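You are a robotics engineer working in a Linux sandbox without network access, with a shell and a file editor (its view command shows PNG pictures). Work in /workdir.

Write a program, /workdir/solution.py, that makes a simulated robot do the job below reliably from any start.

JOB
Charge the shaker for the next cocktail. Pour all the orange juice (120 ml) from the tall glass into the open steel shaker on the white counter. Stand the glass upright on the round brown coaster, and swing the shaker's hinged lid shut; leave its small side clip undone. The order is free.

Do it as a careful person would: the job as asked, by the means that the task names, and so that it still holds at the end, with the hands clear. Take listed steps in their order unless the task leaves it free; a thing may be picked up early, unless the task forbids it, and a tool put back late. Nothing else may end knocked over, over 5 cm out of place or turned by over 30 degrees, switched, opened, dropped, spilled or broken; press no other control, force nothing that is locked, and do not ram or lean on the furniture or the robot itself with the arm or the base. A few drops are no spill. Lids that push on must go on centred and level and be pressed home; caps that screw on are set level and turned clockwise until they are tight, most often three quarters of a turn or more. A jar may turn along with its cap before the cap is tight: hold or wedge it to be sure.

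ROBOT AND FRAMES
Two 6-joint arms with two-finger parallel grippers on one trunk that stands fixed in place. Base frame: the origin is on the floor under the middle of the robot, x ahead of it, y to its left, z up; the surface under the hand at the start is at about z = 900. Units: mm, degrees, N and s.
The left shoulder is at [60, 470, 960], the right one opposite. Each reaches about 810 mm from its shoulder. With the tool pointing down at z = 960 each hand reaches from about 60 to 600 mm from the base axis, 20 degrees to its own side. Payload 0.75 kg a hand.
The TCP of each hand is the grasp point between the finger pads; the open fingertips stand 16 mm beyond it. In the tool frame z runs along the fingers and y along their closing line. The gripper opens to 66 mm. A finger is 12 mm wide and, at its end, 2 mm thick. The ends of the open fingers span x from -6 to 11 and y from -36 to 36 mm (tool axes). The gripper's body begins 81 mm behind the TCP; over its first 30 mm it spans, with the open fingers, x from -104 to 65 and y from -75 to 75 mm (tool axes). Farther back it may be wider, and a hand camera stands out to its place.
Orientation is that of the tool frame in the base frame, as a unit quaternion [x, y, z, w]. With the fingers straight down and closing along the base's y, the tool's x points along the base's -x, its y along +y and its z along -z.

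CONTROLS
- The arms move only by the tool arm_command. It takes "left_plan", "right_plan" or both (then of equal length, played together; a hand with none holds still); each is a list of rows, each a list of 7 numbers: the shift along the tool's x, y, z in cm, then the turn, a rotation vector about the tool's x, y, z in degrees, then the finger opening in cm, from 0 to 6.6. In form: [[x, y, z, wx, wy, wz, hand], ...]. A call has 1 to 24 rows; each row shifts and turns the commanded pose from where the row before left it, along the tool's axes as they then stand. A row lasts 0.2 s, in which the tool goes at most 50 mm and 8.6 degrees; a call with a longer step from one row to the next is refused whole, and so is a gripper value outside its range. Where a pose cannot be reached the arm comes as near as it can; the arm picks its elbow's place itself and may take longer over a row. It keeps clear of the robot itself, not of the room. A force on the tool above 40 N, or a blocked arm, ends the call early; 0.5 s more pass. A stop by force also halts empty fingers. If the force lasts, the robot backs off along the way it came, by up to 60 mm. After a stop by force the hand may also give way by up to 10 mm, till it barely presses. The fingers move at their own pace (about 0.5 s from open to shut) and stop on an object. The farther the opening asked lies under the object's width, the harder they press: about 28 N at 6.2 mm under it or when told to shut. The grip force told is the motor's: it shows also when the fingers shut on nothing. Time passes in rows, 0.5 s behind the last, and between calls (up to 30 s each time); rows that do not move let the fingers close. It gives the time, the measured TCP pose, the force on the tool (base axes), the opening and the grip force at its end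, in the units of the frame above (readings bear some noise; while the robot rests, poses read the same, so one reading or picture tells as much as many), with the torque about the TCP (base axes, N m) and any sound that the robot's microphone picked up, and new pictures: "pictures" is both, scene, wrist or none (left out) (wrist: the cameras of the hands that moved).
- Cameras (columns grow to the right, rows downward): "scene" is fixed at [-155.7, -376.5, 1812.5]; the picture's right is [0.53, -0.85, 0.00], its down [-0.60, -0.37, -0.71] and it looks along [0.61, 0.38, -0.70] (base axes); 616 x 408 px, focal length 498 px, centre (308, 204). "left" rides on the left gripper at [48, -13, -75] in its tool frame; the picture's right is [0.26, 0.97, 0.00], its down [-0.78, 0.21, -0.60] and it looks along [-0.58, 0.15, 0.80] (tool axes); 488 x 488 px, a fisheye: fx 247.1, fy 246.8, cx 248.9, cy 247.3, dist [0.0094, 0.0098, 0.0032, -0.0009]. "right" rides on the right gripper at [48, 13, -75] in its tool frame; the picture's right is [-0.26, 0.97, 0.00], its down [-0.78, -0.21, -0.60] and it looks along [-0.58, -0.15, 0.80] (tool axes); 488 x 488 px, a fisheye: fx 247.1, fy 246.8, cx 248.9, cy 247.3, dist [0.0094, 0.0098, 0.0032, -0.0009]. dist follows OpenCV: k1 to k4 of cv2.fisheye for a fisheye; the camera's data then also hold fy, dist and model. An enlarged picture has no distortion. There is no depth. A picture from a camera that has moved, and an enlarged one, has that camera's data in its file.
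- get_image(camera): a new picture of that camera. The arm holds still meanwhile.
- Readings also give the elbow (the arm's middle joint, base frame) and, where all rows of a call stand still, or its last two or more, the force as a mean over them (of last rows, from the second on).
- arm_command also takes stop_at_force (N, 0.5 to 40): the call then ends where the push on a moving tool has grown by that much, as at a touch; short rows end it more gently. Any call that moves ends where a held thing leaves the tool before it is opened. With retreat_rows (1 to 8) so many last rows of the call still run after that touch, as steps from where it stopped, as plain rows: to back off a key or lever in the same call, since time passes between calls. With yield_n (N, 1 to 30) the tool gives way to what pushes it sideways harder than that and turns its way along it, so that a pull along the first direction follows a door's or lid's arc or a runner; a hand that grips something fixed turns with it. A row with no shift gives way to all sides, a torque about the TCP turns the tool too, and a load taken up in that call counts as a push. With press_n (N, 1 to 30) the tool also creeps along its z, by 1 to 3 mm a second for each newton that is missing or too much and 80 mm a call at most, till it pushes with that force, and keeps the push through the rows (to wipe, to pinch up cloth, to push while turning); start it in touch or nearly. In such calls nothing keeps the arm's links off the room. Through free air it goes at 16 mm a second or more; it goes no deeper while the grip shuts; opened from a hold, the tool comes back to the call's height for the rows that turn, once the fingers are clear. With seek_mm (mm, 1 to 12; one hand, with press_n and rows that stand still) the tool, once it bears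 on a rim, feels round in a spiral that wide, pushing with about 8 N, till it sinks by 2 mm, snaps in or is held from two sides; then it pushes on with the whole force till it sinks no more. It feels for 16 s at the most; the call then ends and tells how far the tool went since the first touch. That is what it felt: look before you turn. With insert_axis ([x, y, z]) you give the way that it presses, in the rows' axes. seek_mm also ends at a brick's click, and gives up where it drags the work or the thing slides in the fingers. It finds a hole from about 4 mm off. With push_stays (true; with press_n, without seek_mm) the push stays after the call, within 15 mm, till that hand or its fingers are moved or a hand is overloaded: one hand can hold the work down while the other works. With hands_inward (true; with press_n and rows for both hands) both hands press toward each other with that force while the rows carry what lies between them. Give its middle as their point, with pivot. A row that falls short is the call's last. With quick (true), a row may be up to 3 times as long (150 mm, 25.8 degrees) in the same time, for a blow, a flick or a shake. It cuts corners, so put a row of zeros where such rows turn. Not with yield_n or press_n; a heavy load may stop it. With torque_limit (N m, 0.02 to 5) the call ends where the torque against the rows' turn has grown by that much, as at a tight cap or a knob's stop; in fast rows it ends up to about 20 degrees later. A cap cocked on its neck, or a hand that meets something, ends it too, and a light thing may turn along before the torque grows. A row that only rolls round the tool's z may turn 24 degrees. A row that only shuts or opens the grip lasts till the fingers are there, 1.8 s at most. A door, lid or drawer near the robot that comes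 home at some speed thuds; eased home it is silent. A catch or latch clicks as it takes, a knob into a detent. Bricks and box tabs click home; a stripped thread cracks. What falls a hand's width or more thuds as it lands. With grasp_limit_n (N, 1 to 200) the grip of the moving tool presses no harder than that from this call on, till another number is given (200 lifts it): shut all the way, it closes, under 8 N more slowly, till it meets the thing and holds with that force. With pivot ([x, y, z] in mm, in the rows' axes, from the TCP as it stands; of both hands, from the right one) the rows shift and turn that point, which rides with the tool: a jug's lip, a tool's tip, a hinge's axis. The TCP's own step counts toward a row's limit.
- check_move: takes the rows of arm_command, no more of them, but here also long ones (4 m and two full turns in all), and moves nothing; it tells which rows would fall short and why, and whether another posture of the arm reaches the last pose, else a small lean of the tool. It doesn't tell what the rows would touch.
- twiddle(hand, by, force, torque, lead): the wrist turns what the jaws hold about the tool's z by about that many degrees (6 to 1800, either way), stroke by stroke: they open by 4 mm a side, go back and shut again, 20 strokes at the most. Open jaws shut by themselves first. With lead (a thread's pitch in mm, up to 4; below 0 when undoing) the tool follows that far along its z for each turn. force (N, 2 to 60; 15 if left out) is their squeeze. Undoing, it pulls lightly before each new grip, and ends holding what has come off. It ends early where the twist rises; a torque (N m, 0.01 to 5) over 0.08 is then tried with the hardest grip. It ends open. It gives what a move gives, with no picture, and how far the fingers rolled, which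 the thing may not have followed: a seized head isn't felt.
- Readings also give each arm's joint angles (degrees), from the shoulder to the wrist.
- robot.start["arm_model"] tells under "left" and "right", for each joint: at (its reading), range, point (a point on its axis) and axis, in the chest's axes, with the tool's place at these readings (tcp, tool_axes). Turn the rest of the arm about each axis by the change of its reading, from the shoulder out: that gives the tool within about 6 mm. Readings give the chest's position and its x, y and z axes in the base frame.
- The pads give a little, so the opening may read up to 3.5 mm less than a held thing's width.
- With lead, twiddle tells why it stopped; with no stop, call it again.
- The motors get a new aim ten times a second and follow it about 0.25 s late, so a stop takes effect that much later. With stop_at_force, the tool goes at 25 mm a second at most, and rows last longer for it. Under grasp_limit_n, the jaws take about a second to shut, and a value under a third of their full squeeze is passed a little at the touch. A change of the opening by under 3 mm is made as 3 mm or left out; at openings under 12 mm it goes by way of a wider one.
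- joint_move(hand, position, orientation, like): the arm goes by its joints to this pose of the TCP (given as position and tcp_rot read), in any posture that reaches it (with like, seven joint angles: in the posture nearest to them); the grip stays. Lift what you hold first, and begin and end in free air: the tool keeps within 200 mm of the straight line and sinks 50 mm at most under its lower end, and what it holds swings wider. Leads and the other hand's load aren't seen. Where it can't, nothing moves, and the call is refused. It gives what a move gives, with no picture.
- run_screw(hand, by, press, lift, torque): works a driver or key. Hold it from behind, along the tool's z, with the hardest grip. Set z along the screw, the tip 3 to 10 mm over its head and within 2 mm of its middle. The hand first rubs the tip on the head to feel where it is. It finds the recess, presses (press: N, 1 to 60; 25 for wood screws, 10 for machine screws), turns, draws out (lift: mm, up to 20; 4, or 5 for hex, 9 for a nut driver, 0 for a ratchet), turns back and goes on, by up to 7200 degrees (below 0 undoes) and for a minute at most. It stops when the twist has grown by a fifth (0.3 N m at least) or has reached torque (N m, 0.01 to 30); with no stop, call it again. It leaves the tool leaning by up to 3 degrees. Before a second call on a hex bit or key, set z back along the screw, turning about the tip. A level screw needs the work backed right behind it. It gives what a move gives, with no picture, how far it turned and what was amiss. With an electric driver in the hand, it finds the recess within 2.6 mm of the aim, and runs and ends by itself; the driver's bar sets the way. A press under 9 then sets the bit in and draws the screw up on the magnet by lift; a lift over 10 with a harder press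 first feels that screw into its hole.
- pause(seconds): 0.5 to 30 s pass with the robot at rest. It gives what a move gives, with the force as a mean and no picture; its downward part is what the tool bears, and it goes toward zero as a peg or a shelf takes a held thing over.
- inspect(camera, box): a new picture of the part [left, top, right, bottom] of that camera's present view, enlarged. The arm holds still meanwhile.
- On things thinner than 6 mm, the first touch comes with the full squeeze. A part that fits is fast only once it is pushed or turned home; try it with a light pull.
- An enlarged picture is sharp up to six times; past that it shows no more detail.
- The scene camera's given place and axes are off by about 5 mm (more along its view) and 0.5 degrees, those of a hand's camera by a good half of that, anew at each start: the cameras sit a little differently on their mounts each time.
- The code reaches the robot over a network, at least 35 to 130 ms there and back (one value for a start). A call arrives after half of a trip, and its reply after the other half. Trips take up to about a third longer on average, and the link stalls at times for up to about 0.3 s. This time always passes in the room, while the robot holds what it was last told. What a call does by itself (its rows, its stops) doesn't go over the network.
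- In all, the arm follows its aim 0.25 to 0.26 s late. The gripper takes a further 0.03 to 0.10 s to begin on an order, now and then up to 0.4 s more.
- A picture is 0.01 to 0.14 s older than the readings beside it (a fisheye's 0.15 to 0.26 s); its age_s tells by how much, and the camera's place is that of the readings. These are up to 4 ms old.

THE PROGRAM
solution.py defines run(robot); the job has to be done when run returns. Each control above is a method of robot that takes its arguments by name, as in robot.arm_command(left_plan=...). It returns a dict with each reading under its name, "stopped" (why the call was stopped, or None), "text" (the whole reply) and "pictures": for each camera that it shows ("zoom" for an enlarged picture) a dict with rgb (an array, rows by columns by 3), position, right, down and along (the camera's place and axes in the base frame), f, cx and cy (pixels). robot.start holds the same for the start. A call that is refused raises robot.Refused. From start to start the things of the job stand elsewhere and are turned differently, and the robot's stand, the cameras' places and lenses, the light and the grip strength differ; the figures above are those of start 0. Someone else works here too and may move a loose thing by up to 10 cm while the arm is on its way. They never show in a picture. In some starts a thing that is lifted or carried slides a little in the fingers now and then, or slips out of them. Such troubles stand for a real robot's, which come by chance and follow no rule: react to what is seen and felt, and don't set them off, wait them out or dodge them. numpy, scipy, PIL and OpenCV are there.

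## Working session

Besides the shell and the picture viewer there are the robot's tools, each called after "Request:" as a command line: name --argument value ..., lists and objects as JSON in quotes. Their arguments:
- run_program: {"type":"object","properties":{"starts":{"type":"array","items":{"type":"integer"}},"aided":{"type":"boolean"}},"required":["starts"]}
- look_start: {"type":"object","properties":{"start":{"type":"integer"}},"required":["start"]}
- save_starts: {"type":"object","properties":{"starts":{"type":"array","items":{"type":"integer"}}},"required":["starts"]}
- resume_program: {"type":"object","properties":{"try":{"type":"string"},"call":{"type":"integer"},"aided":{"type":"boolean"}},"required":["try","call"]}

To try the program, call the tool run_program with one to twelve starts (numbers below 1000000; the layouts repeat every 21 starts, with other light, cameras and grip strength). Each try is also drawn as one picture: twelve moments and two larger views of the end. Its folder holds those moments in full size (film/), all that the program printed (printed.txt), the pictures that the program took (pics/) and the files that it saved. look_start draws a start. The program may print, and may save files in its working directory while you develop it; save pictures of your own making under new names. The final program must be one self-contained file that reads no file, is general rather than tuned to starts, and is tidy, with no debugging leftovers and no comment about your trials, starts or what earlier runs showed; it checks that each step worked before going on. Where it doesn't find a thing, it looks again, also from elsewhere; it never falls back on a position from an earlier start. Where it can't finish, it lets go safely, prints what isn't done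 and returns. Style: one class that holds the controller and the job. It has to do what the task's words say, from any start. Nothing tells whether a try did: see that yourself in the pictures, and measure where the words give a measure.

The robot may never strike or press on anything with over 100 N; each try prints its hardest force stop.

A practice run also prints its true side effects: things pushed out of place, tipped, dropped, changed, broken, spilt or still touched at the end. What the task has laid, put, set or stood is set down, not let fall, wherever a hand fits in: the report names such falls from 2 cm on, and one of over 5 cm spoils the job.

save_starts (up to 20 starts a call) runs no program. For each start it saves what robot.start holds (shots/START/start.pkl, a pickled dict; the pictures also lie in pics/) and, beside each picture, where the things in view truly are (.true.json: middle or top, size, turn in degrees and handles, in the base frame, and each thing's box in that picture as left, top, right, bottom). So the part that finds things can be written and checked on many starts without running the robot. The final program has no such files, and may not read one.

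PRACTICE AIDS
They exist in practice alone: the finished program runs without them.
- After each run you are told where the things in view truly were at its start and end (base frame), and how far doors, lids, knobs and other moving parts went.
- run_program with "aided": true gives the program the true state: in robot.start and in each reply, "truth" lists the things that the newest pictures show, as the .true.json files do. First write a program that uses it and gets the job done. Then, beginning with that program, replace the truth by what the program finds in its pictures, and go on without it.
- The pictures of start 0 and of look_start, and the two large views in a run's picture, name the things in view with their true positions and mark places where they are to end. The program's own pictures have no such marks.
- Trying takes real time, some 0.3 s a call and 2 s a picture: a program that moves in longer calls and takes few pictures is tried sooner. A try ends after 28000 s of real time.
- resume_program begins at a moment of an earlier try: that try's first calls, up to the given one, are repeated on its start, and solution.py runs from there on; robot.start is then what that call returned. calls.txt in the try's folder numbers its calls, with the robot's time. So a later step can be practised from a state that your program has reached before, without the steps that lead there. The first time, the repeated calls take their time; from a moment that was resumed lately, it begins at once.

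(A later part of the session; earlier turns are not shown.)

```bash
cd /workdir/dev; cat p0_head.py p1_geometry.py p2_vision.py
```

```text
"""Pour the juice into the shaker, stand the glass on the coaster and shut the shaker's lid."""
import cv2
import numpy as np
from scipy.spatial.transform import Rotation

HANDS = ("left", "right")
CAMERAS = ("scene",) + HANDS
THINGS = ("glass", "shaker", "coaster", "measure")
UP = np.array([0.0, 0.0, 1.0])

# The arm (mm, degrees). Joints are counted like the right arm's: waist, shoulder, elbow, forearm roll, wrist, roll.
UPPER_ARM, FOREARM, HAND_LENGTH, ELBOW_BEND = 305.8, 300.0, 199.8, 11.2
SHOULDER = {"left": np.array([60.0, 470.0, 960.0]), "right": np.array([60.0, -470.0, 960.0])}
JOINT_SIGN = {"left": np.array([-1, 1, 1, -1, 1, -1]), "right": np.ones(6)}
JOINT_LOW = np.array([-60.0, -90.0, 24.0, -160.0, -98.0, -165.0])
JOINT_HIGH = np.array([120.0, 66.0, 165.0, 160.0, 118.0, 165.0])
TOOL_IN_WRIST = np.array([[0.0, 0.0, 1.0], [0.0, 1.0, 0.0], [-1.0, 0.0, 0.0]])
# How far the soft joints stay off their aim: as a base and per 600 mm of reach, and for a full glass at that reach.
SAG = [0.0, 0.45, -0.4, 0.0, -0.15, 0.0], [0.0, -1.9, 0.1, 0.0, 0.0, 0.0]
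FRICTION = [0.18, 0.05, 0.4, 0.2, 0.3, 0.2], [0.0, 1.1, 0.0, 0.0, 0.0, 0.0]
LOAD_SAG = [0.0, -0.62, -0.4, 0.0, 0.0, 0.0]
OPEN, GRIP, SHUT = 6.6, 5.0, 0.0
# Postures high over everything, for looking round and for holding the glass out of the way, and the waist's turns for them.
LOOKOUT, CARRY = np.array([0.0, -25.0, 85.0, 0.0, 75.0, 0.0]), np.array([0.0, -25.0, 100.0, 0.0, 22.0, 0.0])
LOOKOUT_TURNS = (45.0, 10.0, 75.0)

# The hand in tool axes: corners of an open finger, and balls (x, y, z, radius) that fill a shut finger and the palm.
FINGER = [[9.0, 33.0, 16.0], [-1.0, 33.0, 16.0], [-18.2, 37.5, -35.0], [8.2, 36.0, 16.0], [17.5, 50.4, -25.0],
          [-22.0, 39.0, -50.0], [22.0, 39.0, -55.0], [22.0, 75.0, -55.0], [-22.0, 75.0, -55.0]]
FINGER_BALLS = np.array([[4, 1, 12, 5], [3, 4, 0, 8], [1, 8, -15, 12], [0, 11, -35, 18], [0, 12, -62, 22]], float)
PALM_BALLS = np.array([[0, 58, -96, 23], [0, -58, -96, 23], [0, 28, -100, 28], [0, -28, -100, 28], [0, 0, -125, 38],
                       [0, 0, -162, 36], [50, 0, -84, 22], [-50, 0, -130, 22], [-96, 9, -114, 18], [-96, -9, -114, 18],
                       [-80, 9, -123, 18], [-80, -9, -123, 18]], float)

# The things. Each has its origin at the middle of its foot; the shaker's hinge lies along its own +y.
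COUNTER = 900.0
GLASS_RADIUS, GLASS_HEIGHT, JUICE_RADIUS, JUICE_FLOOR = 31.0, 150.0, 28.5, 13.0
COASTER_RADIUS, COASTER_HEIGHT = 50.0, 6.0
SHAKER_RADIUS, SHAKER_HEIGHT = 50.0, 154.0
HINGE = np.array([0.0, 56.6, 158.0])
LID_RADIUS, LID_TOP, LID_OPEN = 52.0, 161.5, 95.0
CLIP_BEARING = -52.0
CENTRE = {"glass": 75.0, "coaster": 3.0, "shaker": 120.0, "measure": 44.0, "fingers": 0.0}
# Upright drums (x, y, radius, bottom, top) that enclose them.
DRUMS = {
    "glass": [(0, 0, 32, 0, 150)],
    "coaster": [(0, 0, 50, 0, 6)],
    "measure": [(0, 0, 24, 0, 90)],
    "shaker": [(0, 0, 51, 0, 154), (0, 55, 15, 70, 163), (40, -51, 13, 118, 143), (54, -69, 14, 130, 152)],
    "lid": [(0, 0, 52, 154, 162), (0, 0, 32, 147, 155), (0, -57, 14, 156, 164)],
}

# Taking the glass: where the fingers hold it, and how far they may be pitched down.
GRIP_POINT = np.array([4.0, 0.0, 75.0])
GRIP_PITCHES = (5.0, 12.0, 20.0, 28.0)
# Pouring: the glass's tilt, and how far its lip then is short of the shaker's axis and above the shaker's rim.
POUR = np.array([[0, 65, 180], [15, 52, 165], [30, 38, 140], [45, 25, 100], [58, 18, 68], [70, 16, 48], [80, 15, 38],
                 [90, 15, 33], [104, 13, 32], [118, 11, 32]], float)
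# Shutting the lid: the shut fingers' tip, and strokes as the spot that it pushes on the lid's back, its run-up and a cost.
FINGERTIP = np.array([4.0, 0.0, 16.0])
STROKES = np.array([[0, -32, LID_TOP, 0, 0, 40, 0], [0, -32, LID_TOP, 0, 0, 60, 1],
                    [26, -22, LID_TOP, 0, 0, 50, 2], [-26, -22, LID_TOP, 0, 0, 50, 2],
                    [28, -14, LID_TOP, 25, 0, 34, 4], [-28, -14, LID_TOP, -25, 0, 34, 4]], float)

# The fingertips' distance from a glass's axis before they go in and after they let go; what a change of hands costs.
APPROACH, RETREAT, RELAY_COST = 105.0, 70.0, 16.0
ATTEMPTS = 4
ELBOW_ROOM = {"shaker": 140.0, "coaster": 95.0, "measure": 90.0}

# Where things are looked for, how much round them is enlarged, and how well an outline has to fit where the
# thing is expected, and anywhere else.
SEARCH_LOW, SEARCH_HIGH = (230.0, -620.0), (800.0, 560.0)
EXTENT = {"glass": 110.0, "coaster": 90.0, "shaker": 190.0, "measure": 80.0}
LEAST_MARK = {"glass": 0.39, "coaster": 0.4, "shaker": 0.34, "measure": 0.4}
SURE_MARK = {"glass": 0.55, "coaster": 0.62, "shaker": 0.5, "measure": 0.55}

# What is estimated, in blocks of six, and how far each number may be off before anything has been seen.
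SPREAD = {
    "left": [1.0, 0.8, 0.8, 2.0, 1.8, 2.0],
    "right": [1.0, 0.8, 0.8, 2.0, 1.8, 2.0],
    "left camera": [1.6, 1.6, 3.5, 0.3, 0.3, 0.3],
    "right camera": [1.6, 1.6, 3.5, 0.3, 0.3, 0.3],
    "scene camera": [4.0, 4.0, 8.0, 0.4, 0.4, 0.4],
    "glass": [25.0, 25.0, 1.0, 0.3, 0.3, 0.1],
    "coaster": [25.0, 25.0, 1.0, 0.3, 0.3, 0.1],
    "shaker": [25.0, 25.0, 1.0, 0.3, 0.3, 10.0],
    "measure": [25.0, 25.0, 1.0, 0.3, 0.3, 0.1],
}
DRIFT = [0.2, 0.25, 0.25, 0.4, 0.4, 0.4]
BLOCK = {name: slice(6 * i, 6 * i + 6) for i, name in enumerate(SPREAD)}


class ShakerJob:
    def __init__(self, robot):
        self.robot = robot
        self.random = np.random.default_rng(0)
        self.state = np.zeros(6 * len(SPREAD))
        self.cover = np.diag(np.concatenate(list(SPREAD.values())) ** 2)
        self.known = set()
        self.holder, self.grip, self.glass_stood = None, None, None
        self.clicked = False
        self.juice = True
        self.lid = LID_OPEN
        start = robot.start
        self.readings = {hand: start for hand in HANDS}
        self.home = {hand: self.joints_of(start, hand) for hand in HANDS}
        self.command = dict(self.home)
        self.opening = {hand: OPEN for hand in HANDS}
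        self.lag = {hand: np.zeros(6) for hand in HANDS}
        self.mount = {camera: self.given_pose(start["pictures"][camera]) for camera in CAMERAS}
        for hand in HANDS:
            self.mount[hand] = np.linalg.inv(self.tool_of(start, hand)) @ self.mount[hand]

    # ---------------------------------------------------------------- geometry

    @staticmethod
    def turn(axis, degrees):
        """Rotation matrices about the x (0), y (1) or z (2) axis."""
        angle = np.radians(degrees)
        matrix = np.zeros(np.shape(angle) + (3, 3))
        i, j = (axis + 1) % 3, (axis + 2) % 3
        matrix[..., axis, axis] = 1.0
        matrix[..., i, i] = matrix[..., j, j] = np.cos(angle)
        matrix[..., j, i] = np.sin(angle)
        matrix[..., i, j] = -np.sin(angle)
        return matrix

    @staticmethod
    def spin(vector):
        return Rotation.from_rotvec(vector, degrees=True).as_matrix()

    @staticmethod
    def spin_of(matrix):
        return Rotation.from_matrix(matrix).as_rotvec(degrees=True)

    @staticmethod
    def pose(place, axes):
        place, axes = np.asarray(place, float), np.asarray(axes, float)
        result = np.zeros(np.broadcast_shapes(place.shape[:-1], axes.shape[:-2]) + (4, 4))
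        result[..., :3, :3], result[..., :3, 3], result[..., 3, 3] = axes, place, 1.0
        return result

    @staticmethod
    def carry(pose, points):
        """Points given in a pose's frame, in the frame that the pose is given in."""
        return points @ np.swapaxes(pose[..., :3, :3], -1, -2) + pose[..., None, :3, 3]

    @staticmethod
    def bearing(vector):
        return np.degrees(np.arctan2(vector[..., 1], vector[..., 0]))

    @staticmethod
    def tilt(pose):
        return np.degrees(np.arccos(np.clip(pose[..., 2, 2], -1.0, 1.0)))

    def pierced(self, frame, drum, eye, points, margin=0.0, beyond=False):
        """Which sight lines from `eye` pass through a drum before they reach their points, or anywhere."""
        x, y, radius, bottom, top = drum
        local = self.carry(np.linalg.inv(frame), np.vstack([eye, points])) - [x, y, 0.0]
        eye, rays = local[0], local[1:] - local[0]
        ends = (np.array([[bottom - margin], [top + margin]]) - eye[2]) / (rays[:, 2] + 1e-9)
        first, last = np.clip(np.sort(ends, 0), 0.0, np.inf if beyond else 1.0)
        nearest = np.clip(-rays[:, :2] @ eye[:2] / (rays[:, :2] ** 2).sum(1), first, last)
        return (first < last) & (np.hypot(*(eye + nearest[:, None] * rays)[:, :2].T) < radius + margin)

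    def elbow(self, hand, joints):
        lean = self.turn(2, joints[..., 0]) @ self.turn(1, joints[..., 1] + ELBOW_BEND)
        return SHOULDER[hand] + UPPER_ARM * lean[..., 2]

    def forward(self, hand, joints):
        forearm = self.turn(2, joints[..., 0]) @ self.turn(1, joints[..., 1] + joints[..., 2] - 90.0)
        wrist = self.turn(0, joints[..., 3]) @ self.turn(1, joints[..., 4]) @ self.turn(0, joints[..., 5])
        axes = forearm @ wrist @ TOOL_IN_WRIST
        return self.pose(self.elbow(hand, joints) + FOREARM * forearm[..., 0] + HAND_LENGTH * axes[..., 2], axes)

    @staticmethod
    def joints_of(reply, hand):
        return np.delete(reply[hand + "_joint angles"], 2) * JOINT_SIGN[hand]

    def tool_of(self, reply, hand):
        return self.pose(reply[hand + "_position"], Rotation.from_quat(reply[hand + "_tcp_rot"]).as_matrix())

    def correction(self, hand, reply, state):
        """What takes the hand's read pose to its true one."""
        joints = self.joints_of(reply, hand)
        read, true = self.forward(hand, np.array([joints, joints + state[BLOCK[hand]]]))
        return true @ np.linalg.inv(read)

    def true_tool(self, hand, reply, state):
        return self.correction(hand, reply, state) @ self.tool_of(reply, hand)

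    def thing_pose(self, name, readings, state):
        values = state[BLOCK[name]]
        pose = self.pose(values[:3], self.spin([values[3], values[4], 0.0]) @ self.turn(2, values[5]))
        if name == "glass" and self.holder:
            return self.true_tool(self.holder, readings[self.holder], state) @ self.grip @ pose
        return pose

    def inverse(self, hand, poses, flip):
        """Joints for tool poses, with the wrist bent down (flip 1) or up (-1); NaN where out of reach."""
        wrist = poses[..., :3, 3] - HAND_LENGTH * poses[..., :3, 2] - SHOULDER[hand]
        cosine = ((wrist ** 2).sum(-1) - UPPER_ARM ** 2 - FOREARM ** 2) / (2 * UPPER_ARM * FOREARM)
        bend = np.where(np.abs(cosine) <= 1.0, np.arccos(np.clip(cosine, -1.0, 1.0)), np.nan)
        lean = np.arctan2(np.hypot(wrist[..., 0], wrist[..., 1]), wrist[..., 2])
        lean = lean - np.arctan2(FOREARM * np.sin(bend), UPPER_ARM + FOREARM * np.cos(bend))
        forearm = self.turn(2, self.bearing(wrist)) @ self.turn(1, np.degrees(lean + bend) - 90.0)
        rest = np.swapaxes(forearm, -1, -2) @ poses[..., :3, :3] @ TOOL_IN_WRIST.T
        angles = [np.radians(self.bearing(wrist)), lean, bend,
                  np.arctan2(flip * rest[..., 1, 0], -flip * rest[..., 2, 0]),
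                  flip * np.arccos(np.clip(rest[..., 0, 0], -1.0, 1.0)),
                  np.arctan2(flip * rest[..., 0, 1], flip * rest[..., 0, 2])]
        return np.degrees(np.stack(angles, -1)) + [0.0, -ELBOW_BEND, ELBOW_BEND, 0.0, 0.0, 0.0]

    def facing(self, bearing, pitch, roll=0.0):
        """Tool axes for fingers that point along a bearing, pitched down and rolled by so much."""
        return self.turn(2, bearing) @ self.turn(1, pitch) @ self.turn(0, roll) @ TOOL_IN_WRIST

    def joints(self, hand):
        return self.joints_of(self.readings[hand], hand) + self.state[BLOCK[hand]]

    def tool(self, hand):
        return self.true_tool(hand, self.readings[hand], self.state)

    def place_of(self, name):
        return self.thing_pose(name, self.readings, self.state)

    # ---------------------------------------------------------------- outlines of the things

    @staticmethod
    def ring(radius, height, count):
        angle = np.arange(count) * 2 * np.pi / count
        cos, sin, zero = np.cos(angle), np.sin(angle), np.zeros(count)
        return np.column_stack([radius * cos, radius * sin, zero + height, -sin, cos, zero])

    @staticmethod
    def lines(corners, count):
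        corners = np.array(corners, float)
        share = (np.arange(count)[:, None] + 0.5) / count
        return np.vstack([np.hstack([a + (b - a) * share, np.tile((b - a) / np.linalg.norm(b - a), (count, 1))])
                          for a, b in zip(corners[:-1], corners[1:])])

    def flanks(self, eye, low, high, count):
        """The two sides of a round body between two (radius, height) pairs, counter-clockwise as seen."""
        half = np.degrees(np.arccos(min(low[0] / np.hypot(*eye[:2]), 0.95)))
        sides = []
        for sign in (1, -1):
            out = self.turn(2, self.bearing(eye) + sign * half)[:, 0]
            sides.append(self.lines([out * r + UP * z for r, z in (low, high)[::sign]], count))
        return np.vstack(sides)

    def moved(self, pose, edges):
        return np.hstack([self.carry(pose, edges[:, :3]), edges[:, 3:] @ pose[:3, :3].T])

    def lid_pose(self, angle):
        axes = self.turn(0, -np.asarray(angle, float))
        return self.pose(HINGE - axes @ HINGE, axes)

    def shaker_outline(self, eye, lid):
        lid_pose = self.lid_pose(lid)
        tab = [[-12, -54, 160], [-12, -68.5, 160], [12, -68.5, 160], [12, -54, 160]]
        lid_edges = [self.ring(LID_RADIUS, 155.0, 36), self.ring(LID_RADIUS, LID_TOP, 36), self.lines(tab, 4),
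                     self.ring(32.0, 149.0, 16)]
        clip = [[55, -9, 125], [87, -9, 151], [99, -9, 139], [99, 9, 139], [87, 9, 151], [55, 9, 125]]
        edges = np.vstack([
            self.ring(SHAKER_RADIUS - 1.0, SHAKER_HEIGHT, 48), self.ring(SHAKER_RADIUS + 2.0, 2.5, 56),
            self.flanks(eye, (SHAKER_RADIUS, 8.0), (SHAKER_RADIUS, 146.0), 14),
            self.lines([[-13, 63, 150], [-13, 63, 70], [13, 63, 70], [13, 63, 150]], 5),
            self.moved(self.pose(np.zeros(3), self.turn(2, CLIP_BEARING)), self.lines(clip, 4)),
            self.moved(lid_pose, np.vstack(lid_edges))])
        hidden = self.pierced(np.eye(4), (0.0, 0.0, SHAKER_RADIUS - 3.0, 0.0, SHAKER_HEIGHT - 4.0), eye, edges[:, :3])
        return edges[~hidden & ~self.pierced(lid_pose, (0.0, 0.0, LID_RADIUS - 1.5, 157.0, 159.0), eye, edges[:, :3])]

    def outline(self, name, eye, lid=None):
        """Edges seen from `eye`, as rows of point and direction, and which of them bound something orange."""
        plain, orange = np.zeros((0, 6)), np.zeros((0, 6))

        def front(edges):
            return edges[(edges[:, :2] * (eye[:2] - edges[:, :2])).sum(1) > 0]

        if name == "shaker":
            plain = self.shaker_outline(eye, self.lid if lid is None else lid)
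        elif name == "coaster":
            orange = self.ring(COASTER_RADIUS, COASTER_HEIGHT, 64)
            orange[(orange[:, :2] * (eye[:2] - orange[:, :2])).sum(1) > 0, 2] = 0.5
< truncated lines 285-322 >
...iven_pose(picture))[:3, :3])
        return dict(self.blank_view(camera), picture=picture, aim=aim, orange=orange, strength=strength,
                    fields={0: field})

    def given_pose(self, picture):
        axes = Rotation.from_matrix(np.column_stack([picture[key] for key in ("right", "down", "along")]))
        return self.pose(picture["position"], axes.as_matrix())

    def camera_pose(self, view, state):
        camera, error = view["camera"], state[BLOCK[view["camera"] + " camera"]]
        pose = self.mount[camera] @ self.pose(error[:3], self.spin(error[3:])) @ view["aim"]
        return pose if camera == "scene" else self.true_tool(camera, view["readings"][camera], state) @ pose

    def seen_pose(self, name, view, state):
        """A thing's pose in a view's camera frame."""
        if name == "fingers":
            thing = self.true_tool(view["camera"], view["readings"][view["camera"]], state)
        else:
            thing = self.thing_pose(name, view["readings"], state)
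        return np.linalg.inv(self.camera_pose(view, state)) @ thing

    @staticmethod
    def project(picture, points):
        x, y, z = points[..., 0], points[..., 1], points[..., 2]
        if picture.get("model") == "fisheye":
            radius = np.hypot(x, y) + 1e-9
            angle = np.arctan2(radius, z)
            scale = angle * np.polyval([*picture["dist"][::-1], 1.0], np.minimum(angle, 1.3) ** 2) / radius
        else:
            scale = 1.0 / np.maximum(z, 1.0)
        return np.stack([picture["cx"] + picture["f"] * x * scale,
                         picture["cy"] + picture.get("fy", picture["f"]) * y * scale], -1)

    def draw(self, view, poses, edges):
        """Pixels of edges, and their normals (toward the orange side), for poses in the camera frame."""
        pixels = self.project(view["picture"], self.carry(poses, edges[:, :3]))
        step = self.project(view["picture"], self.carry(poses, edges[:, :3] + edges[:, 3:])) - pixels
        step /= np.linalg.norm(step, axis=-1, keepdims=True) + 1e-9
        return pixels, np.stack([step[..., 1], -step[..., 0]], -1)

    @staticmethod
    def sample(field, pixels, normals, orange):
        """How well an edge map agrees with edges of these normals at these pixels."""
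        flat = np.clip(pixels.reshape(-1, pixels.shape[-2], 2), -9, 9999).astype(np.float32)
        values = cv2.remap(field, flat, None, cv2.INTER_LINEAR).reshape(pixels.shape[:-1] + (4,))
        nx, ny = normals[..., 0], normals[..., 1]
        return np.where(orange, values[..., 2] * nx + values[..., 3] * ny,
                        values[..., 0] * (nx * nx - ny * ny) + values[..., 1] * 2 * nx * ny)

    def agreement(self, view, pixels, normals, orange, blur=0):
        if blur not in view["fields"]:
            view["fields"][blur] = cv2.GaussianBlur(view["fields"][0], (0, 0), blur)
        return self.sample(view["fields"][blur], pixels, normals, orange)

    def visible_outline(self, name, view, pose, lid=None):
        """The part of a thing's outline that a view shows, thinned where it crowds, and its share of the whole."""
        edges, orange = self.outline(name, np.linalg.inv(pose)[:3, 3], lid)
        points = self.carry(pose, edges[:, :3])
        pixels = self.project(view["picture"], points)
        shown = ((pixels > 3) & (pixels < np.array(view["picture"]["rgb"].shape[1::-1]) - 4)).all(1)
        shown &= points @ view["aim"][2, :3] > 0.43 * np.linalg.norm(points, axis=1)
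        if name == "fingers":
            return edges[shown], orange[shown], shown.mean()
        shown &= ~self.covered(name, view, points)
        cell = 4.0 * view["picture"]["f"] / np.linalg.norm(points, axis=1).mean()
        keep = np.flatnonzero(shown)[np.unique(np.round(pixels[shown] / cell) @ [1.0, 1e4], return_index=True)[1]]
        return edges[keep], orange[keep], shown.mean()

    def covered(self, name, view, points):
        """Which of a thing's points (camera frame) are hidden by the robot or by the other things.

        In a search, those in front of the other things are left out too, lest they be taken for this one.
        """
        if "screens" not in view:
            view["screens"] = self.screens(view)
        to_camera, centres, radii, fingers = view["screens"]
        along = np.clip(points @ centres.T / (points ** 2).sum(1, keepdims=True), 0.0, 1.0)
        hidden = (np.linalg.norm(along[..., None] * points[:, None] - centres, axis=-1) < radii).any(1)
        for frame, drums in self.obstacles(name, "coaster", *["lid"] * (name == "shaker")):
            for drum in drums:
                hidden |= self.pierced(to_camera @ frame, drum, np.zeros(3), points, 4.0 * view["searching"],
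                                       view["searching"])
        pixels = np.clip(self.project(view["picture"], points), 0, np.array(fingers.shape[::-1]) - 1).astype(int)
        return hidden | (fingers[pixels[:, 1], pixels[:, 0]] > 0)

    def screens(self, view):
        """The way into a view's frame, balls in it that fill the arms, and a mask of a hand camera's own fingers."""
        camera, parts = view["camera"], []
        fingers = np.zeros(view["picture"]["rgb"].shape[:2], np.uint8)
        for hand in HANDS:
            reply = view["readings"][hand]
            if hand != camera:
                joints = self.joints_of(reply, hand) + self.state[BLOCK[hand]]
                parts.append(self.arm_balls(hand, joints, self.hand_balls(reply[hand + "_width"] / 10.0)))
                parts.append((np.linspace(SHOULDER[hand], self.elbow(hand, joints), 7), [45.0] * 7))
                continue
            pose = self.seen_pose("fingers", view, self.state)
            finger = np.array(FINGER) + [0.0, reply[hand + "_width"] / 2.0 - 33.0, 0.0]
            for side in (1, -1):
                pixels = self.project(view["picture"], self.carry(pose, finger * [1, side, 1]))
                cv2.fillConvexPoly(fingers, cv2.convexHull(np.clip(pixels, -3e4, 3e4).astype(np.int32)), 1)
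        centres, radii = (np.concatenate(column) for column in zip(*parts))
        to_camera = np.linalg.inv(self.camera_pose(view, self.state))
        return to_camera, self.carry(to_camera, centres), radii, cv2.dilate(fingers, np.ones((9, 9), np.uint8))

    # ---------------------------------------------------------------- fitting outlines to pictures

    def nudged(self, name, pose, changes):
        """A pose in the camera frame, shifted and turned about the thing's middle."""
        centre = pose[:3, 3] + pose[:3, 2] * CENTRE[name]
        turns = self.spin(changes[..., 3:])
        return self.pose(centre + changes[..., :3] + turns @ (pose[:3, 3] - centre), turns @ pose[:3, :3])

    def sensitivity(self, name, view):
        """A thing's pose in the camera frame, and how it changes with the estimated numbers."""
        pose = self.seen_pose(name, view, self.state)
        slopes = np.zeros((6, len(self.state)))
        for block in {name, view["camera"], view["camera"] + " camera", self.holder} & set(BLOCK):
            for index in range(BLOCK[block].start, BLOCK[block].stop):
                other = self.seen_pose(name, view, self.state + 0.01 * (np.arange(len(self.state)) == index))
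                slopes[:3, index] = (other - pose)[:3] @ [0.0, 0.0, CENTRE[name], 1.0]
                slopes[3:, index] = self.spin_of(other[:3, :3] @ pose[:3, :3].T)
        return pose, slopes / 0.01

    def roughly_fit(self, name, view, pose, prior):
        """Narrow down a cloud of likely poses, on sharper and sharper edge maps."""
        change, spread, precision = np.zeros(6), 1.5 ** 2 * prior, np.linalg.inv(prior)
        for count, blur in ((2500, 4), (1000, 3), (600, 2), (400, 1.2), (400, 1.2), (300, 0), (300, 0)):
            edges, orange, _ = self.visible_outline(name, view, self.nudged(name, pose, change))
            if len(edges) < 12:
                break
            tries = change + self.random.standard_normal((count, 6)) @ np.linalg.cholesky(spread).T
            tries[0] = change
            marks = self.agreement(view, *self.draw(view, self.nudged(name, pose, tries), edges), orange, blur).mean(1)
            marks -= 0.004 / (1.0 + blur) * ((tries @ precision) * tries).sum(1)
            best = tries[np.argsort(-marks)[:20]]
            change = best[0]
            spread = 0.1 * spread + 0.9 * (best - change).T @ (best - change) / len(best)
        return change

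    def fit(self, name, view):
        """Fit a thing's outline to a view, within what is known. The result holds the estimate that would follow."""
        pose, slopes = self.sensitivity(name, view)
        prior = slopes @ self.cover @ slopes.T + np.diag([0.2, 0.2, 0.2, 0.1, 0.1, 0.1]) ** 2
        change = self.roughly_fit(name, view, pose, prior)
        precision = np.linalg.inv(prior)
        for reach in (3.0, 3.0, 2.0, 2.0, 1.5, 1.5):
            edges, orange, share = self.visible_outline(name, view, self.nudged(name, pose, change))
            if len(edges) < 12:
                return {"mark": 0.0, "share": share, "surprise": 0.0, "state": self.state, "cover": self.cover}
            pixels, normals = self.draw(view, self.nudged(name, pose, change + 0.05 * np.eye(7, 6, -1)), edges)
            jacobian = ((pixels[1:] - pixels[0]) * normals[0]).sum(2).T / 0.05
            offsets = np.linspace(-reach, reach, 25)[:, None]
            across = pixels[0] + offsets[..., None] * normals[0]
            profile = np.maximum(self.sample(view["strength"], across, normals[0], orange), 0.0)
            profile = (profile / (profile.max(0) + 1e-9)) ** 6 + 1e-9
            miss = (profile * offsets).sum(0) / profile.sum(0)
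            support = np.clip(self.agreement(view, pixels[0] + miss[:, None] * normals[0], normals[0], orange), 0, 1)
            weights = support ** 2 / (1.0 + (2.0 * miss / reach) ** 2) / 2.0 ** 2
            posterior = np.linalg.inv(precision + (jacobian.T * weights) @ jacobian)
            change = change + posterior @ ((jacobian.T * weights) @ miss - precision @ change)
        mark = self.agreement(view, *self.draw(view, self.nudged(name, pose, change), edges), orange).mean()
        gain = self.cover @ slopes.T @ precision
        return {"mark": mark, "share": share, "surprise": np.sqrt(change @ precision @ change),
                "state": self.state + gain @ change, "cover": self.cover - gain @ (prior - posterior) @ gain.T}

    def accept(self, result):
        self.state, self.cover = result["state"].copy(), result["cover"].copy()

    def forget(self, name, values, spread=None):
        """Start a thing's estimate afresh."""
        block = BLOCK[name]
        self.state[block] = values
        self.cover[block, :] = self.cover[:, block] = 0.0
        self.cover[block, block] = np.diag(np.square(SPREAD[name] if spread is None else spread))

    def candidates(self, name, view, low, high, count):
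        """The places on the counter between two corners where a view shows something most like this thing."""
        camera = self.camera_pose(view, self.state)
        to_camera, eye = np.linalg.inv(camera), camera[:3, 3]
        grid = np.stack(np.meshgrid(*(np.arange(a, b, 6.0) for a, b in zip(low, high)), [COUNTER]), -1).reshape(-1, 3)
        size = np.array(view["picture"]["rgb"].shape[1::-1])
        pixels = self.project(view["picture"], self.carry(to_camera, grid + UP * CENTRE[name]))
        grid = grid[((pixels > -10) & (pixels < size + 10)).all(1)]
        if not len(grid):
            return []
        middle = np.median(grid, 0)
        blur = round(max(0.6, 3.0 * view["picture"]["f"] / np.linalg.norm(eye - middle)), 1)
        marks = []
        turns = np.arange(0.0, 360.0, 15.0) if name == "shaker" else [0.0]
        for turn in turns:
            typical_eye = self.turn(2, -turn) @ [np.hypot(*(eye - middle)[:2]), 0.0, eye[2] - COUNTER]
            edges, orange = self.outline(name, typical_eye)
            poses = to_camera @ self.pose(grid, self.turn(2, self.bearing(eye - grid) + turn))
            keep = np.arange(len(grid))
            marks.append(np.zeros(len(grid)))
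            for stride, width in ((4, 1.5 * blur), (1, blur)):
                pixels, normals = self.draw(view, poses[keep], edges[::stride])
                found = self.agreement(view, pixels, normals, orange[::stride], width).mean(1)
                keep, found = keep[np.argsort(-found)[:400]], np.sort(found)[::-1][:400]
            marks[-1][keep] = found
        marks, places = np.array(marks), []
        for _ in range(count):
            turn, index = np.unravel_index(marks.argmax(), marks.shape)
            if marks[turn, index] <= 0:
                break
            places.append(np.append(grid[index], [0.0, 0.0, self.bearing(eye - grid[index]) + turns[turn], marks[turn, index]]))
            similar = np.abs((np.array(turns) - turns[turn] + 180.0) % 360.0 - 180.0) < 50.0
            marks[np.ix_(similar, np.linalg.norm(grid - grid[index], axis=1) < 35.0)] = 0.0
        return places

    def best_fit(self, name, view, guesses, spread=None):
        """The best of the fits from some fresh guesses at a thing's pose."""
        before = {"mark": 0.0, "share": 0.0, "state": self.state, "cover": self.cover}
        results = [before]
        for guess in guesses:
            self.accept(before)
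            self.forget(name, guess[:6], spread)
            results.append(self.fit(name, view))
        self.accept(before)
        return max(results, key=lambda result: result["mark"] * min(result["share"] / 0.6, 1.0))

    def match(self, name, view, centre, reach):
        """The best fit of a thing that may stand anywhere within `reach` of a place, turned any way."""
        view = dict(view, searching=True)
        guesses = self.candidates(name, view, centre[:2] - reach, centre[:2] + reach, 4)
        return self.best_fit(name, view, [guess for guess in guesses if np.hypot(*(guess[:2] - centre[:2])) < reach + 6.0])

    def read_lid(self, view):
        """The lid's angle that fits a view of the shaker best."""
        pose, angles, marks = self.seen_pose("shaker", view, self.state), np.arange(0.0, 107.0, 2.5), []
        for angle in angles:
            edges, orange, _ = self.visible_outline("shaker", view, pose, angle)
            support = self.agreement(view, *self.draw(view, pose, edges), orange, 1.2) if len(edges) else edges
            marks.append((support - 0.15).sum())
        return angles[np.argmax(marks)]

    def orange_level(self, view):
        """How orange the lowest part of the glass looks inside."""
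        inside = np.vstack([self.ring(12.0, JUICE_FLOOR + height, 12)[:, :3] for height in (3.0, 5.0, 7.0)])
        pixels = self.project(view["picture"], self.carry(self.seen_pose("glass", view, self.state), inside))
        return np.median(cv2.remap(view["orange"], pixels[None].astype(np.float32), None, cv2.INTER_LINEAR))
```

```bash
cd /workdir/dev; sed -n 55,100p p2_vision.py; cat p3_plan.py
```

```text
            plain = self.shaker_outline(eye, self.lid if lid is None else lid)
        elif name == "coaster":
            orange = self.ring(COASTER_RADIUS, COASTER_HEIGHT, 64)
            orange[(orange[:, :2] * (eye[:2] - orange[:, :2])).sum(1) > 0, 2] = 0.5
        elif name == "glass" and self.juice and self.tilt(self.place_of("glass")) < 20.0:
            plain = np.vstack([self.ring(GLASS_RADIUS - 1.0, GLASS_HEIGHT, 40),
                               self.flanks(eye, (GLASS_RADIUS - 0.5, 85.0), (GLASS_RADIUS - 0.5, 146.0), 8)])
            orange = np.vstack([self.flanks(eye, (JUICE_RADIUS, JUICE_FLOOR + 1.0), (JUICE_RADIUS, 50.0), 16),
                                front(self.ring(JUICE_RADIUS, JUICE_FLOOR, 48))])
        elif name == "glass":
            plain = np.vstack([self.ring(GLASS_RADIUS - 1.0, GLASS_HEIGHT, 48), front(self.ring(GLASS_RADIUS, 0.5, 32)),
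                               self.flanks(eye, (GLASS_RADIUS - 0.5, 2.0), (GLASS_RADIUS - 0.5, 146.0), 16)])
        elif name == "measure":
            plain = np.vstack([self.ring(20.5, 88.0, 28), self.flanks(eye, (9.0, 42.0), (20.5, 86.0), 8),
                               self.flanks(eye, (18.0, 1.0), (9.0, 34.0), 5), front(self.ring(18.0, 0.5, 16))])
        else:
            finger = np.vstack([self.lines(FINGER[:2], 8), self.lines(FINGER[1:3], 20), self.lines(FINGER[3:5], 12)])
            plain = np.vstack([finger, finger * [1, -1, 1, 1, -1, 1]])
        return np.vstack([plain, orange]), np.arange(len(plain) + len(orange)) >= len(plain)

    # ---------------------------------------------------------------- pictures

    def blank_view(self, camera):
        """What a camera would see now, without a picture's content."""
        return {"camera": camera, "picture": self.robot.start["pictures"][camera], "readings": dict(self.readings),
                "aim": np.eye(4), "searching": False}

    def make_view(self, camera, picture):
        """A picture with the readings of its moment and its edge maps: plain edges and edges of orange areas."""
        light = cv2.GaussianBlur(np.log(picture["rgb"].astype(np.float32) + 20.0), (0, 0), 0.8)
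        orange = np.clip(cv2.GaussianBlur(light[..., 1] - light[..., 2], (0, 0), 0.8), -0.03, None)
        (gx, ox), (gy, oy) = ([cv2.Sobel(layer, cv2.CV_32F, *order) / 8.0 for layer in (light, orange)]
                              for order in ((1, 0), (0, 1)))
        tensor = np.dstack([(gx * gx - gy * gy).mean(2), (2 * gx * gy).mean(2), (gx * gx + gy * gy).mean(2)])
        tensor = cv2.GaussianBlur(tensor, (0, 0), 0.9)
        floor = np.clip(6.0 * np.percentile(tensor[..., 2], 35), 0.008 ** 2, 0.03 ** 2)
        slope = np.dstack([ox, oy])
        strength = np.dstack([tensor[..., :2] / np.sqrt(tensor[..., 2:] + floor), slope])
        field = np.dstack([tensor[..., :2] / (tensor[..., 2:] + floor),
                           slope / np.sqrt((slope ** 2).sum(2, keepdims=True) + 0.025 ** 2)])
        holder = np.eye(4) if camera == "scene" else self.tool_of(self.readings[camera], camera)
        aim = self.pose(np.zeros(3), (np.linalg.inv(holder @ self.mount[camera]) @ self.given_pose(picture))[:3, :3])
        return dict(self.blank_view(camera), picture=picture, aim=aim, orange=orange, strength=strength,
                    fields={0: field})

    def given_pose(self, picture):
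    # ---------------------------------------------------------------- planning

    def grip_now(self):
        """The held glass's pose in the tool frame, with its x axis pointing the way of the fingers."""
        grip = np.linalg.inv(self.tool(self.holder)) @ self.place_of("glass")
        return grip @ self.pose(np.zeros(3), self.turn(2, self.bearing(grip[2])))

    def grip_for(self, pitch):
        return np.linalg.inv(self.pose(GRIP_POINT, self.facing(0.0, pitch)))

    def hand_balls(self, opening, grip=None):
        """Balls in the tool frame that fill the hand, and the glass if a grip is given."""
        finger = FINGER_BALLS + [0.0, 5.0 * opening, 0.0, 0.0]
        balls = [finger, finger * [1, -1, 1, 1], PALM_BALLS]
        if grip is not None:
            heights = np.linspace(GLASS_RADIUS, GLASS_HEIGHT - GLASS_RADIUS, 5)
            rims = np.vstack([self.ring(GLASS_RADIUS - 3.0, z, 12)[:, :3] for z in (3.0, GLASS_HEIGHT - 3.0)])
            for centres, radius in ((heights[:, None] * UP, GLASS_RADIUS), (rims, 3.0)):
                balls.append(np.column_stack([self.carry(grip, centres), np.full(len(centres), radius)]))
        return np.vstack(balls)

    def arm_balls(self, hand, joints, balls):
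        """Centres and radii of the hand's balls and of the forearm's, at these joint angles."""
        tool, elbow = self.forward(hand, joints), self.elbow(hand, joints)
        wrist = tool[..., :3, 3] - HAND_LENGTH * tool[..., :3, 2]
        forearm = wrist[..., None, :] + np.linspace(0.0, 1.0, 7)[:, None] * (elbow - wrist)[..., None, :]
        return np.concatenate([self.carry(tool, balls[:, :3]), forearm], -2), np.append(balls[:, 3], [38.0] * 7)

    def obstacles(self, *left_out):
        """The things whose places are known, as (frame, drums)."""
        found = {name: self.place_of(name) for name in self.known}
        if "shaker" in found:
            found["lid"] = found["shaker"] @ self.lid_pose(self.lid)
        return [(pose, DRUMS[name]) for name, pose in found.items() if name not in left_out]

    def clearance(self, hand, joints, balls, obstacles):
        """The narrowest gap between the arm and the obstacles, the counter or the other hand."""
        centres, radii = self.arm_balls(hand, joints, balls)
        other = self.tool(HANDS[hand == "left"])
        gaps = np.minimum(centres[..., 2] - COUNTER + 10.0,
                          np.linalg.norm(centres - other[:3, 3] + 90.0 * other[:3, 2], axis=-1) - 125.0)
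        for frame, drums in obstacles:
            x, y, z = np.moveaxis(self.carry(np.linalg.inv(frame), centres), -1, 0)
            for cx, cy, radius, bottom, top in drums:
                out, over = np.hypot(x - cx, y - cy) - radius, np.maximum(z - top, bottom - z)
                outside = np.hypot(np.maximum(out, 0.0), np.maximum(over, 0.0))
                gaps = np.minimum(gaps, outside + np.minimum(np.maximum(out, over), 0.0))
        return (gaps - radii).min(-1)

    @staticmethod
    def in_range(hand, joints):
        mirrored = joints * [JOINT_SIGN[hand][0], 1, 1, 1, 1, 1]
        return ((mirrored > JOINT_LOW) & (mirrored < JOINT_HIGH)).all(-1)

    def choose(self, hand, paths, costs, gaps, wanted_gap=25.0):
        """The best of some tool paths: within the joints' range, with a bent wrist and clear of the things.

        `gaps` tells the clearance along paths of joint angles. The cost is infinite if no path will do.
        """
        best = {"cost": np.inf, "hand": hand}
        for flip in (-1, 1):
            joints = self.inverse(hand, paths, flip)
            usable = self.in_range(hand, joints).all(1) & (np.abs(joints[..., 4]).min(1) > 11.0)
            usable &= np.abs(np.diff(joints, axis=1)).max((1, 2)) < 50.0
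            index, joints = np.flatnonzero(usable), joints[usable]
            if not len(index):
                continue
            gap = gaps(joints)
            strain = (0.025 * np.maximum(68.0 - joints[..., 2], 0.0) ** 2 + 0.4 * np.maximum(joints[..., 2] - 152.0, 0.0)
                      + 0.4 * np.maximum(24.0 - np.abs(joints[..., 4]), 0.0)
                      + 0.1 * np.maximum(np.abs(joints[..., 3:]) - [100.0, 75.0, 150.0], 0.0).sum(-1)).max(1)
            total = costs[index] + strain + 30.0 * np.maximum(1.0 - gap / wanted_gap, 0.0) ** 2
            total[gap < 3.0] = np.inf
            pick = total.argmin()
            if total[pick] < best["cost"]:
                best.update(cost=total[pick], index=index[pick], path=paths[index[pick]], joints=joints[pick],
                            gap=gap[pick])
        return best

    @staticmethod
    def options(*choices):
        return [column.ravel() for column in np.meshgrid(*choices)]

    def stand_path(self, foot, grip, bearing, steps):
        """Tool poses round a glass that stands at `foot`, each (back, up) from the one that holds it there."""
        axes = self.turn(2, bearing)[..., None, :, :]
        back, up = np.array(steps, float).T[..., None]
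        return self.pose(foot - back * axes[..., 0] + up * UP, axes) @ np.linalg.inv(grip)

    def plan_stand(self, hand, foot, grip, standoff):
        """From where the hand best takes the glass from a place, or stands it there."""
        aside = np.arange(-66.0, 67.0, 6.0)
        bearings = self.bearing(foot - SHOULDER[hand]) + aside
        paths = self.stand_path(foot, grip, bearings, [(standoff, 30), (standoff, 0), (45, 0), (0, 0), (0, 35), (0, 70)])
        balls, obstacles = self.hand_balls(OPEN), self.obstacles("glass")
        plan = self.choose(hand, paths, 0.08 * np.abs(aside),
                           lambda joints: self.clearance(hand, joints, balls, obstacles).min(1))
        return dict(plan, bearing=bearings[plan.get("index", 0)], grip=grip)

    def pour_path(self, grip, bearing, side, offset, tilts):
        """Tool poses for tilts of the glass.

        The fingers point along `bearing`, the glass tips to that `side` of it, `offset` beside the shaker's axis.
        """
        short, above = (np.interp(tilts, POUR[:, 0], column)[:, None] for column in POUR.T[1:])
        way, spout = self.turn(2, bearing + side)[..., None, :, :], self.turn(2, -side)[..., None, :, :]
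        lip = self.place_of("shaker")[:3, 3] + (SHAKER_HEIGHT + above) * UP
        lip = lip - short * way[..., 0] + np.asarray(offset)[..., None, None] * way[..., 1]
        tipped = way @ self.turn(1, tilts)
        return self.pose(lip - tipped @ [GLASS_RADIUS, 0.0, GLASS_HEIGHT], tipped @ spout) @ np.linalg.inv(grip)

    def plan_pour(self, hand, grip):
        sides = np.outer([-1, 1], [40.0, 52.0, 65.0, 78.0, 90.0, 104.0]).ravel()
        aside, side, offset = self.options(np.arange(-64.0, 65.0, 8.0), sides, [-9.0, 0.0, 9.0])
        bearings = self.bearing(self.place_of("shaker")[:3, 3] - SHOULDER[hand]) + aside
        balls, obstacles = self.hand_balls(GRIP + 0.8, grip), self.obstacles("glass")
        plan = self.choose(hand, self.pour_path(grip, bearings, side, offset, POUR[:, 0]),
                           0.04 * np.abs(aside) + 0.08 * np.abs(np.abs(side) - 85.0) + 0.3 * np.abs(offset),
                           lambda joints: self.clearance(hand, joints, balls, obstacles).min(1), 28.0)
        index = plan.get("index", 0)
        return dict(plan, bearing=bearings[index], side=side[index], offset=offset[index])

    def lid_path(self, bearing, pitch, stroke, angles, away=0.0, lift=0.0):
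        """Tool poses that keep the fingertips on a stroke's spot of the lid, at these angles of the lid.

        The fingers steepen as the lid comes down. `away` is the share of the run-up that is still to go,
        `lift` a height over the lid's back.
        """
        lids = self.place_of("shaker") @ self.lid_pose(angles)
        spots = stroke[..., None, :3] + np.reshape(away, (-1, 1)) * stroke[..., None, 3:6] + lift * UP
        places = (lids[:, :3, :3] @ spots[..., None])[..., 0] + lids[:, :3, 3]
        pitches = pitch[..., None] + np.maximum(38.0 - pitch[..., None], 0.0) * (1.0 - angles / LID_OPEN)
        axes = self.facing(bearing[..., None], pitches)
        return self.pose(places - axes @ FINGERTIP, axes)

    def plan_lid(self, hand):
        aside, pitch, kind = self.options(np.arange(-70.0, 71.0, 10.0), np.arange(-5.0, 56.0, 10.0), range(len(STROKES)))
        shaker = self.place_of("shaker")
        bearings = self.bearing(shaker[:3, 3] - SHOULDER[hand]) + aside
        angles = np.append(self.lid, np.linspace(self.lid, 0.0, 6))
        balls = self.hand_balls(SHUT)

        def gaps(joints):
            found = [self.clearance(hand, joints[:, 0], balls, self.obstacles())]
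            for step, angle in enumerate(angles):
                lid = [(shaker @ self.lid_pose(angle), DRUMS["lid"])]
                found.append(self.clearance(hand, joints[:, step], PALM_BALLS, self.obstacles("lid") + lid))
            return np.min(found, 0)

        glancing = self.facing(bearings, pitch)[:, :, 2] @ (shaker @ self.lid_pose(self.lid))[:3, 2]
        costs = 0.03 * np.abs(aside) + 0.08 * np.abs(pitch - 40.0) + 25.0 * np.maximum(glancing, 0.0) ** 2 + STROKES[kind, 6]
        plan = self.choose(hand, self.lid_path(bearings, pitch, STROKES[kind], angles, np.eye(len(angles))[0]), costs, gaps, 20.0)
        index = plan.get("index", 0)
        return dict(plan, bearing=bearings[index], pitch=pitch[index], stroke=STROKES[kind[index]])

    def plan_relay(self, taker, grip):
        """Where the held glass can be stood for the other hand: among the things or just behind them, so on the counter."""
        best, held = {"cost": np.inf}, self.grip_now()
        others = {name: self.place_of(name)[:3, 3] for name in self.known - {"glass"}}
        for other in others.values():
            for share, behind in zip(*self.options(np.linspace(0.0, 0.8, 5), [0.0, 50.0, 100.0])):
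                foot = self.glass_stood + share * (other - self.glass_stood) + [behind, 0.0, 0.0]
                foot[2] = COUNTER
                room = min(np.linalg.norm(place - foot) - ELBOW_ROOM[name] for name, place in others.items())
                if room > 0.0:
                    plan = self.plan_stand(self.holder, foot, held, RETREAT)
                    cost = plan["cost"] + self.plan_stand(taker, foot, grip, APPROACH)["cost"] + 0.05 * max(50.0 - room, 0.0)
                    if cost < best["cost"]:
                        best = dict(plan, cost=cost, foot=foot)
        return best

    def route(self, hand, goal):
        """Joint angles along a clear way to a goal, on which a held glass stays near upright."""
        start, count, held = self.joints(hand), 300, self.holder == hand
        share, up, back, aside = self.random.random((4, count, 1))
        between = start + share * (goal - start)
        poses = self.forward(hand, between)
        outward = self.turn(2, between[:, 0])
        poses[:, :3, 3] += 240.0 * up * UP - 220.0 * back * outward[..., 0] + 200.0 * (aside - 0.5) * outward[..., 1]
        stops = np.vstack([[(start + goal) / 2.0], self.inverse(hand, poses, 1), self.inverse(hand, poses, -1)])
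        stops = stops[self.in_range(hand, stops) | (np.arange(len(stops)) == 0)]
        paths = np.concatenate([np.linspace(start, stops, 16, False, axis=1), np.linspace(stops, goal, 17, axis=1)], 1)
        balls = self.hand_balls(self.opening[hand], self.grip_now() if held else None)
        gaps = self.clearance(hand, paths, balls, self.obstacles(*["glass"] * held))
        tools = self.forward(hand, paths)
        lengths = np.linalg.norm(np.diff(tools[..., :3, 3], axis=1), axis=-1)
        cost = lengths.sum(1) + 0.7 * np.abs(np.diff(paths, axis=1)).max(-1).sum(1)
        cost += 12.0 * (lengths * np.maximum(1.0 - gaps[:, 1:] / 70.0, 0.0) ** 2).sum(1)
        cost += 60.0 * np.maximum(min(gaps[0, 0], gaps[0, -1], 30.0) - gaps.min(1), 0.0)
        cost += 0.5 * np.maximum(68.0 - stops[:, 2], 0.0) ** 2
        if held:
            cost += 40.0 * np.maximum(self.tilt(tools @ self.grip_now()).max(1) - 15.0, 0.0)
        cost[0] -= 40.0
        pick = cost.argmin()
        if gaps[pick].min() < min(gaps[0, 0], gaps[0, -1], 8.0) - 5.0:
            raise RuntimeError("there is no clear way for the arm")
        return paths[pick, 1:]
```

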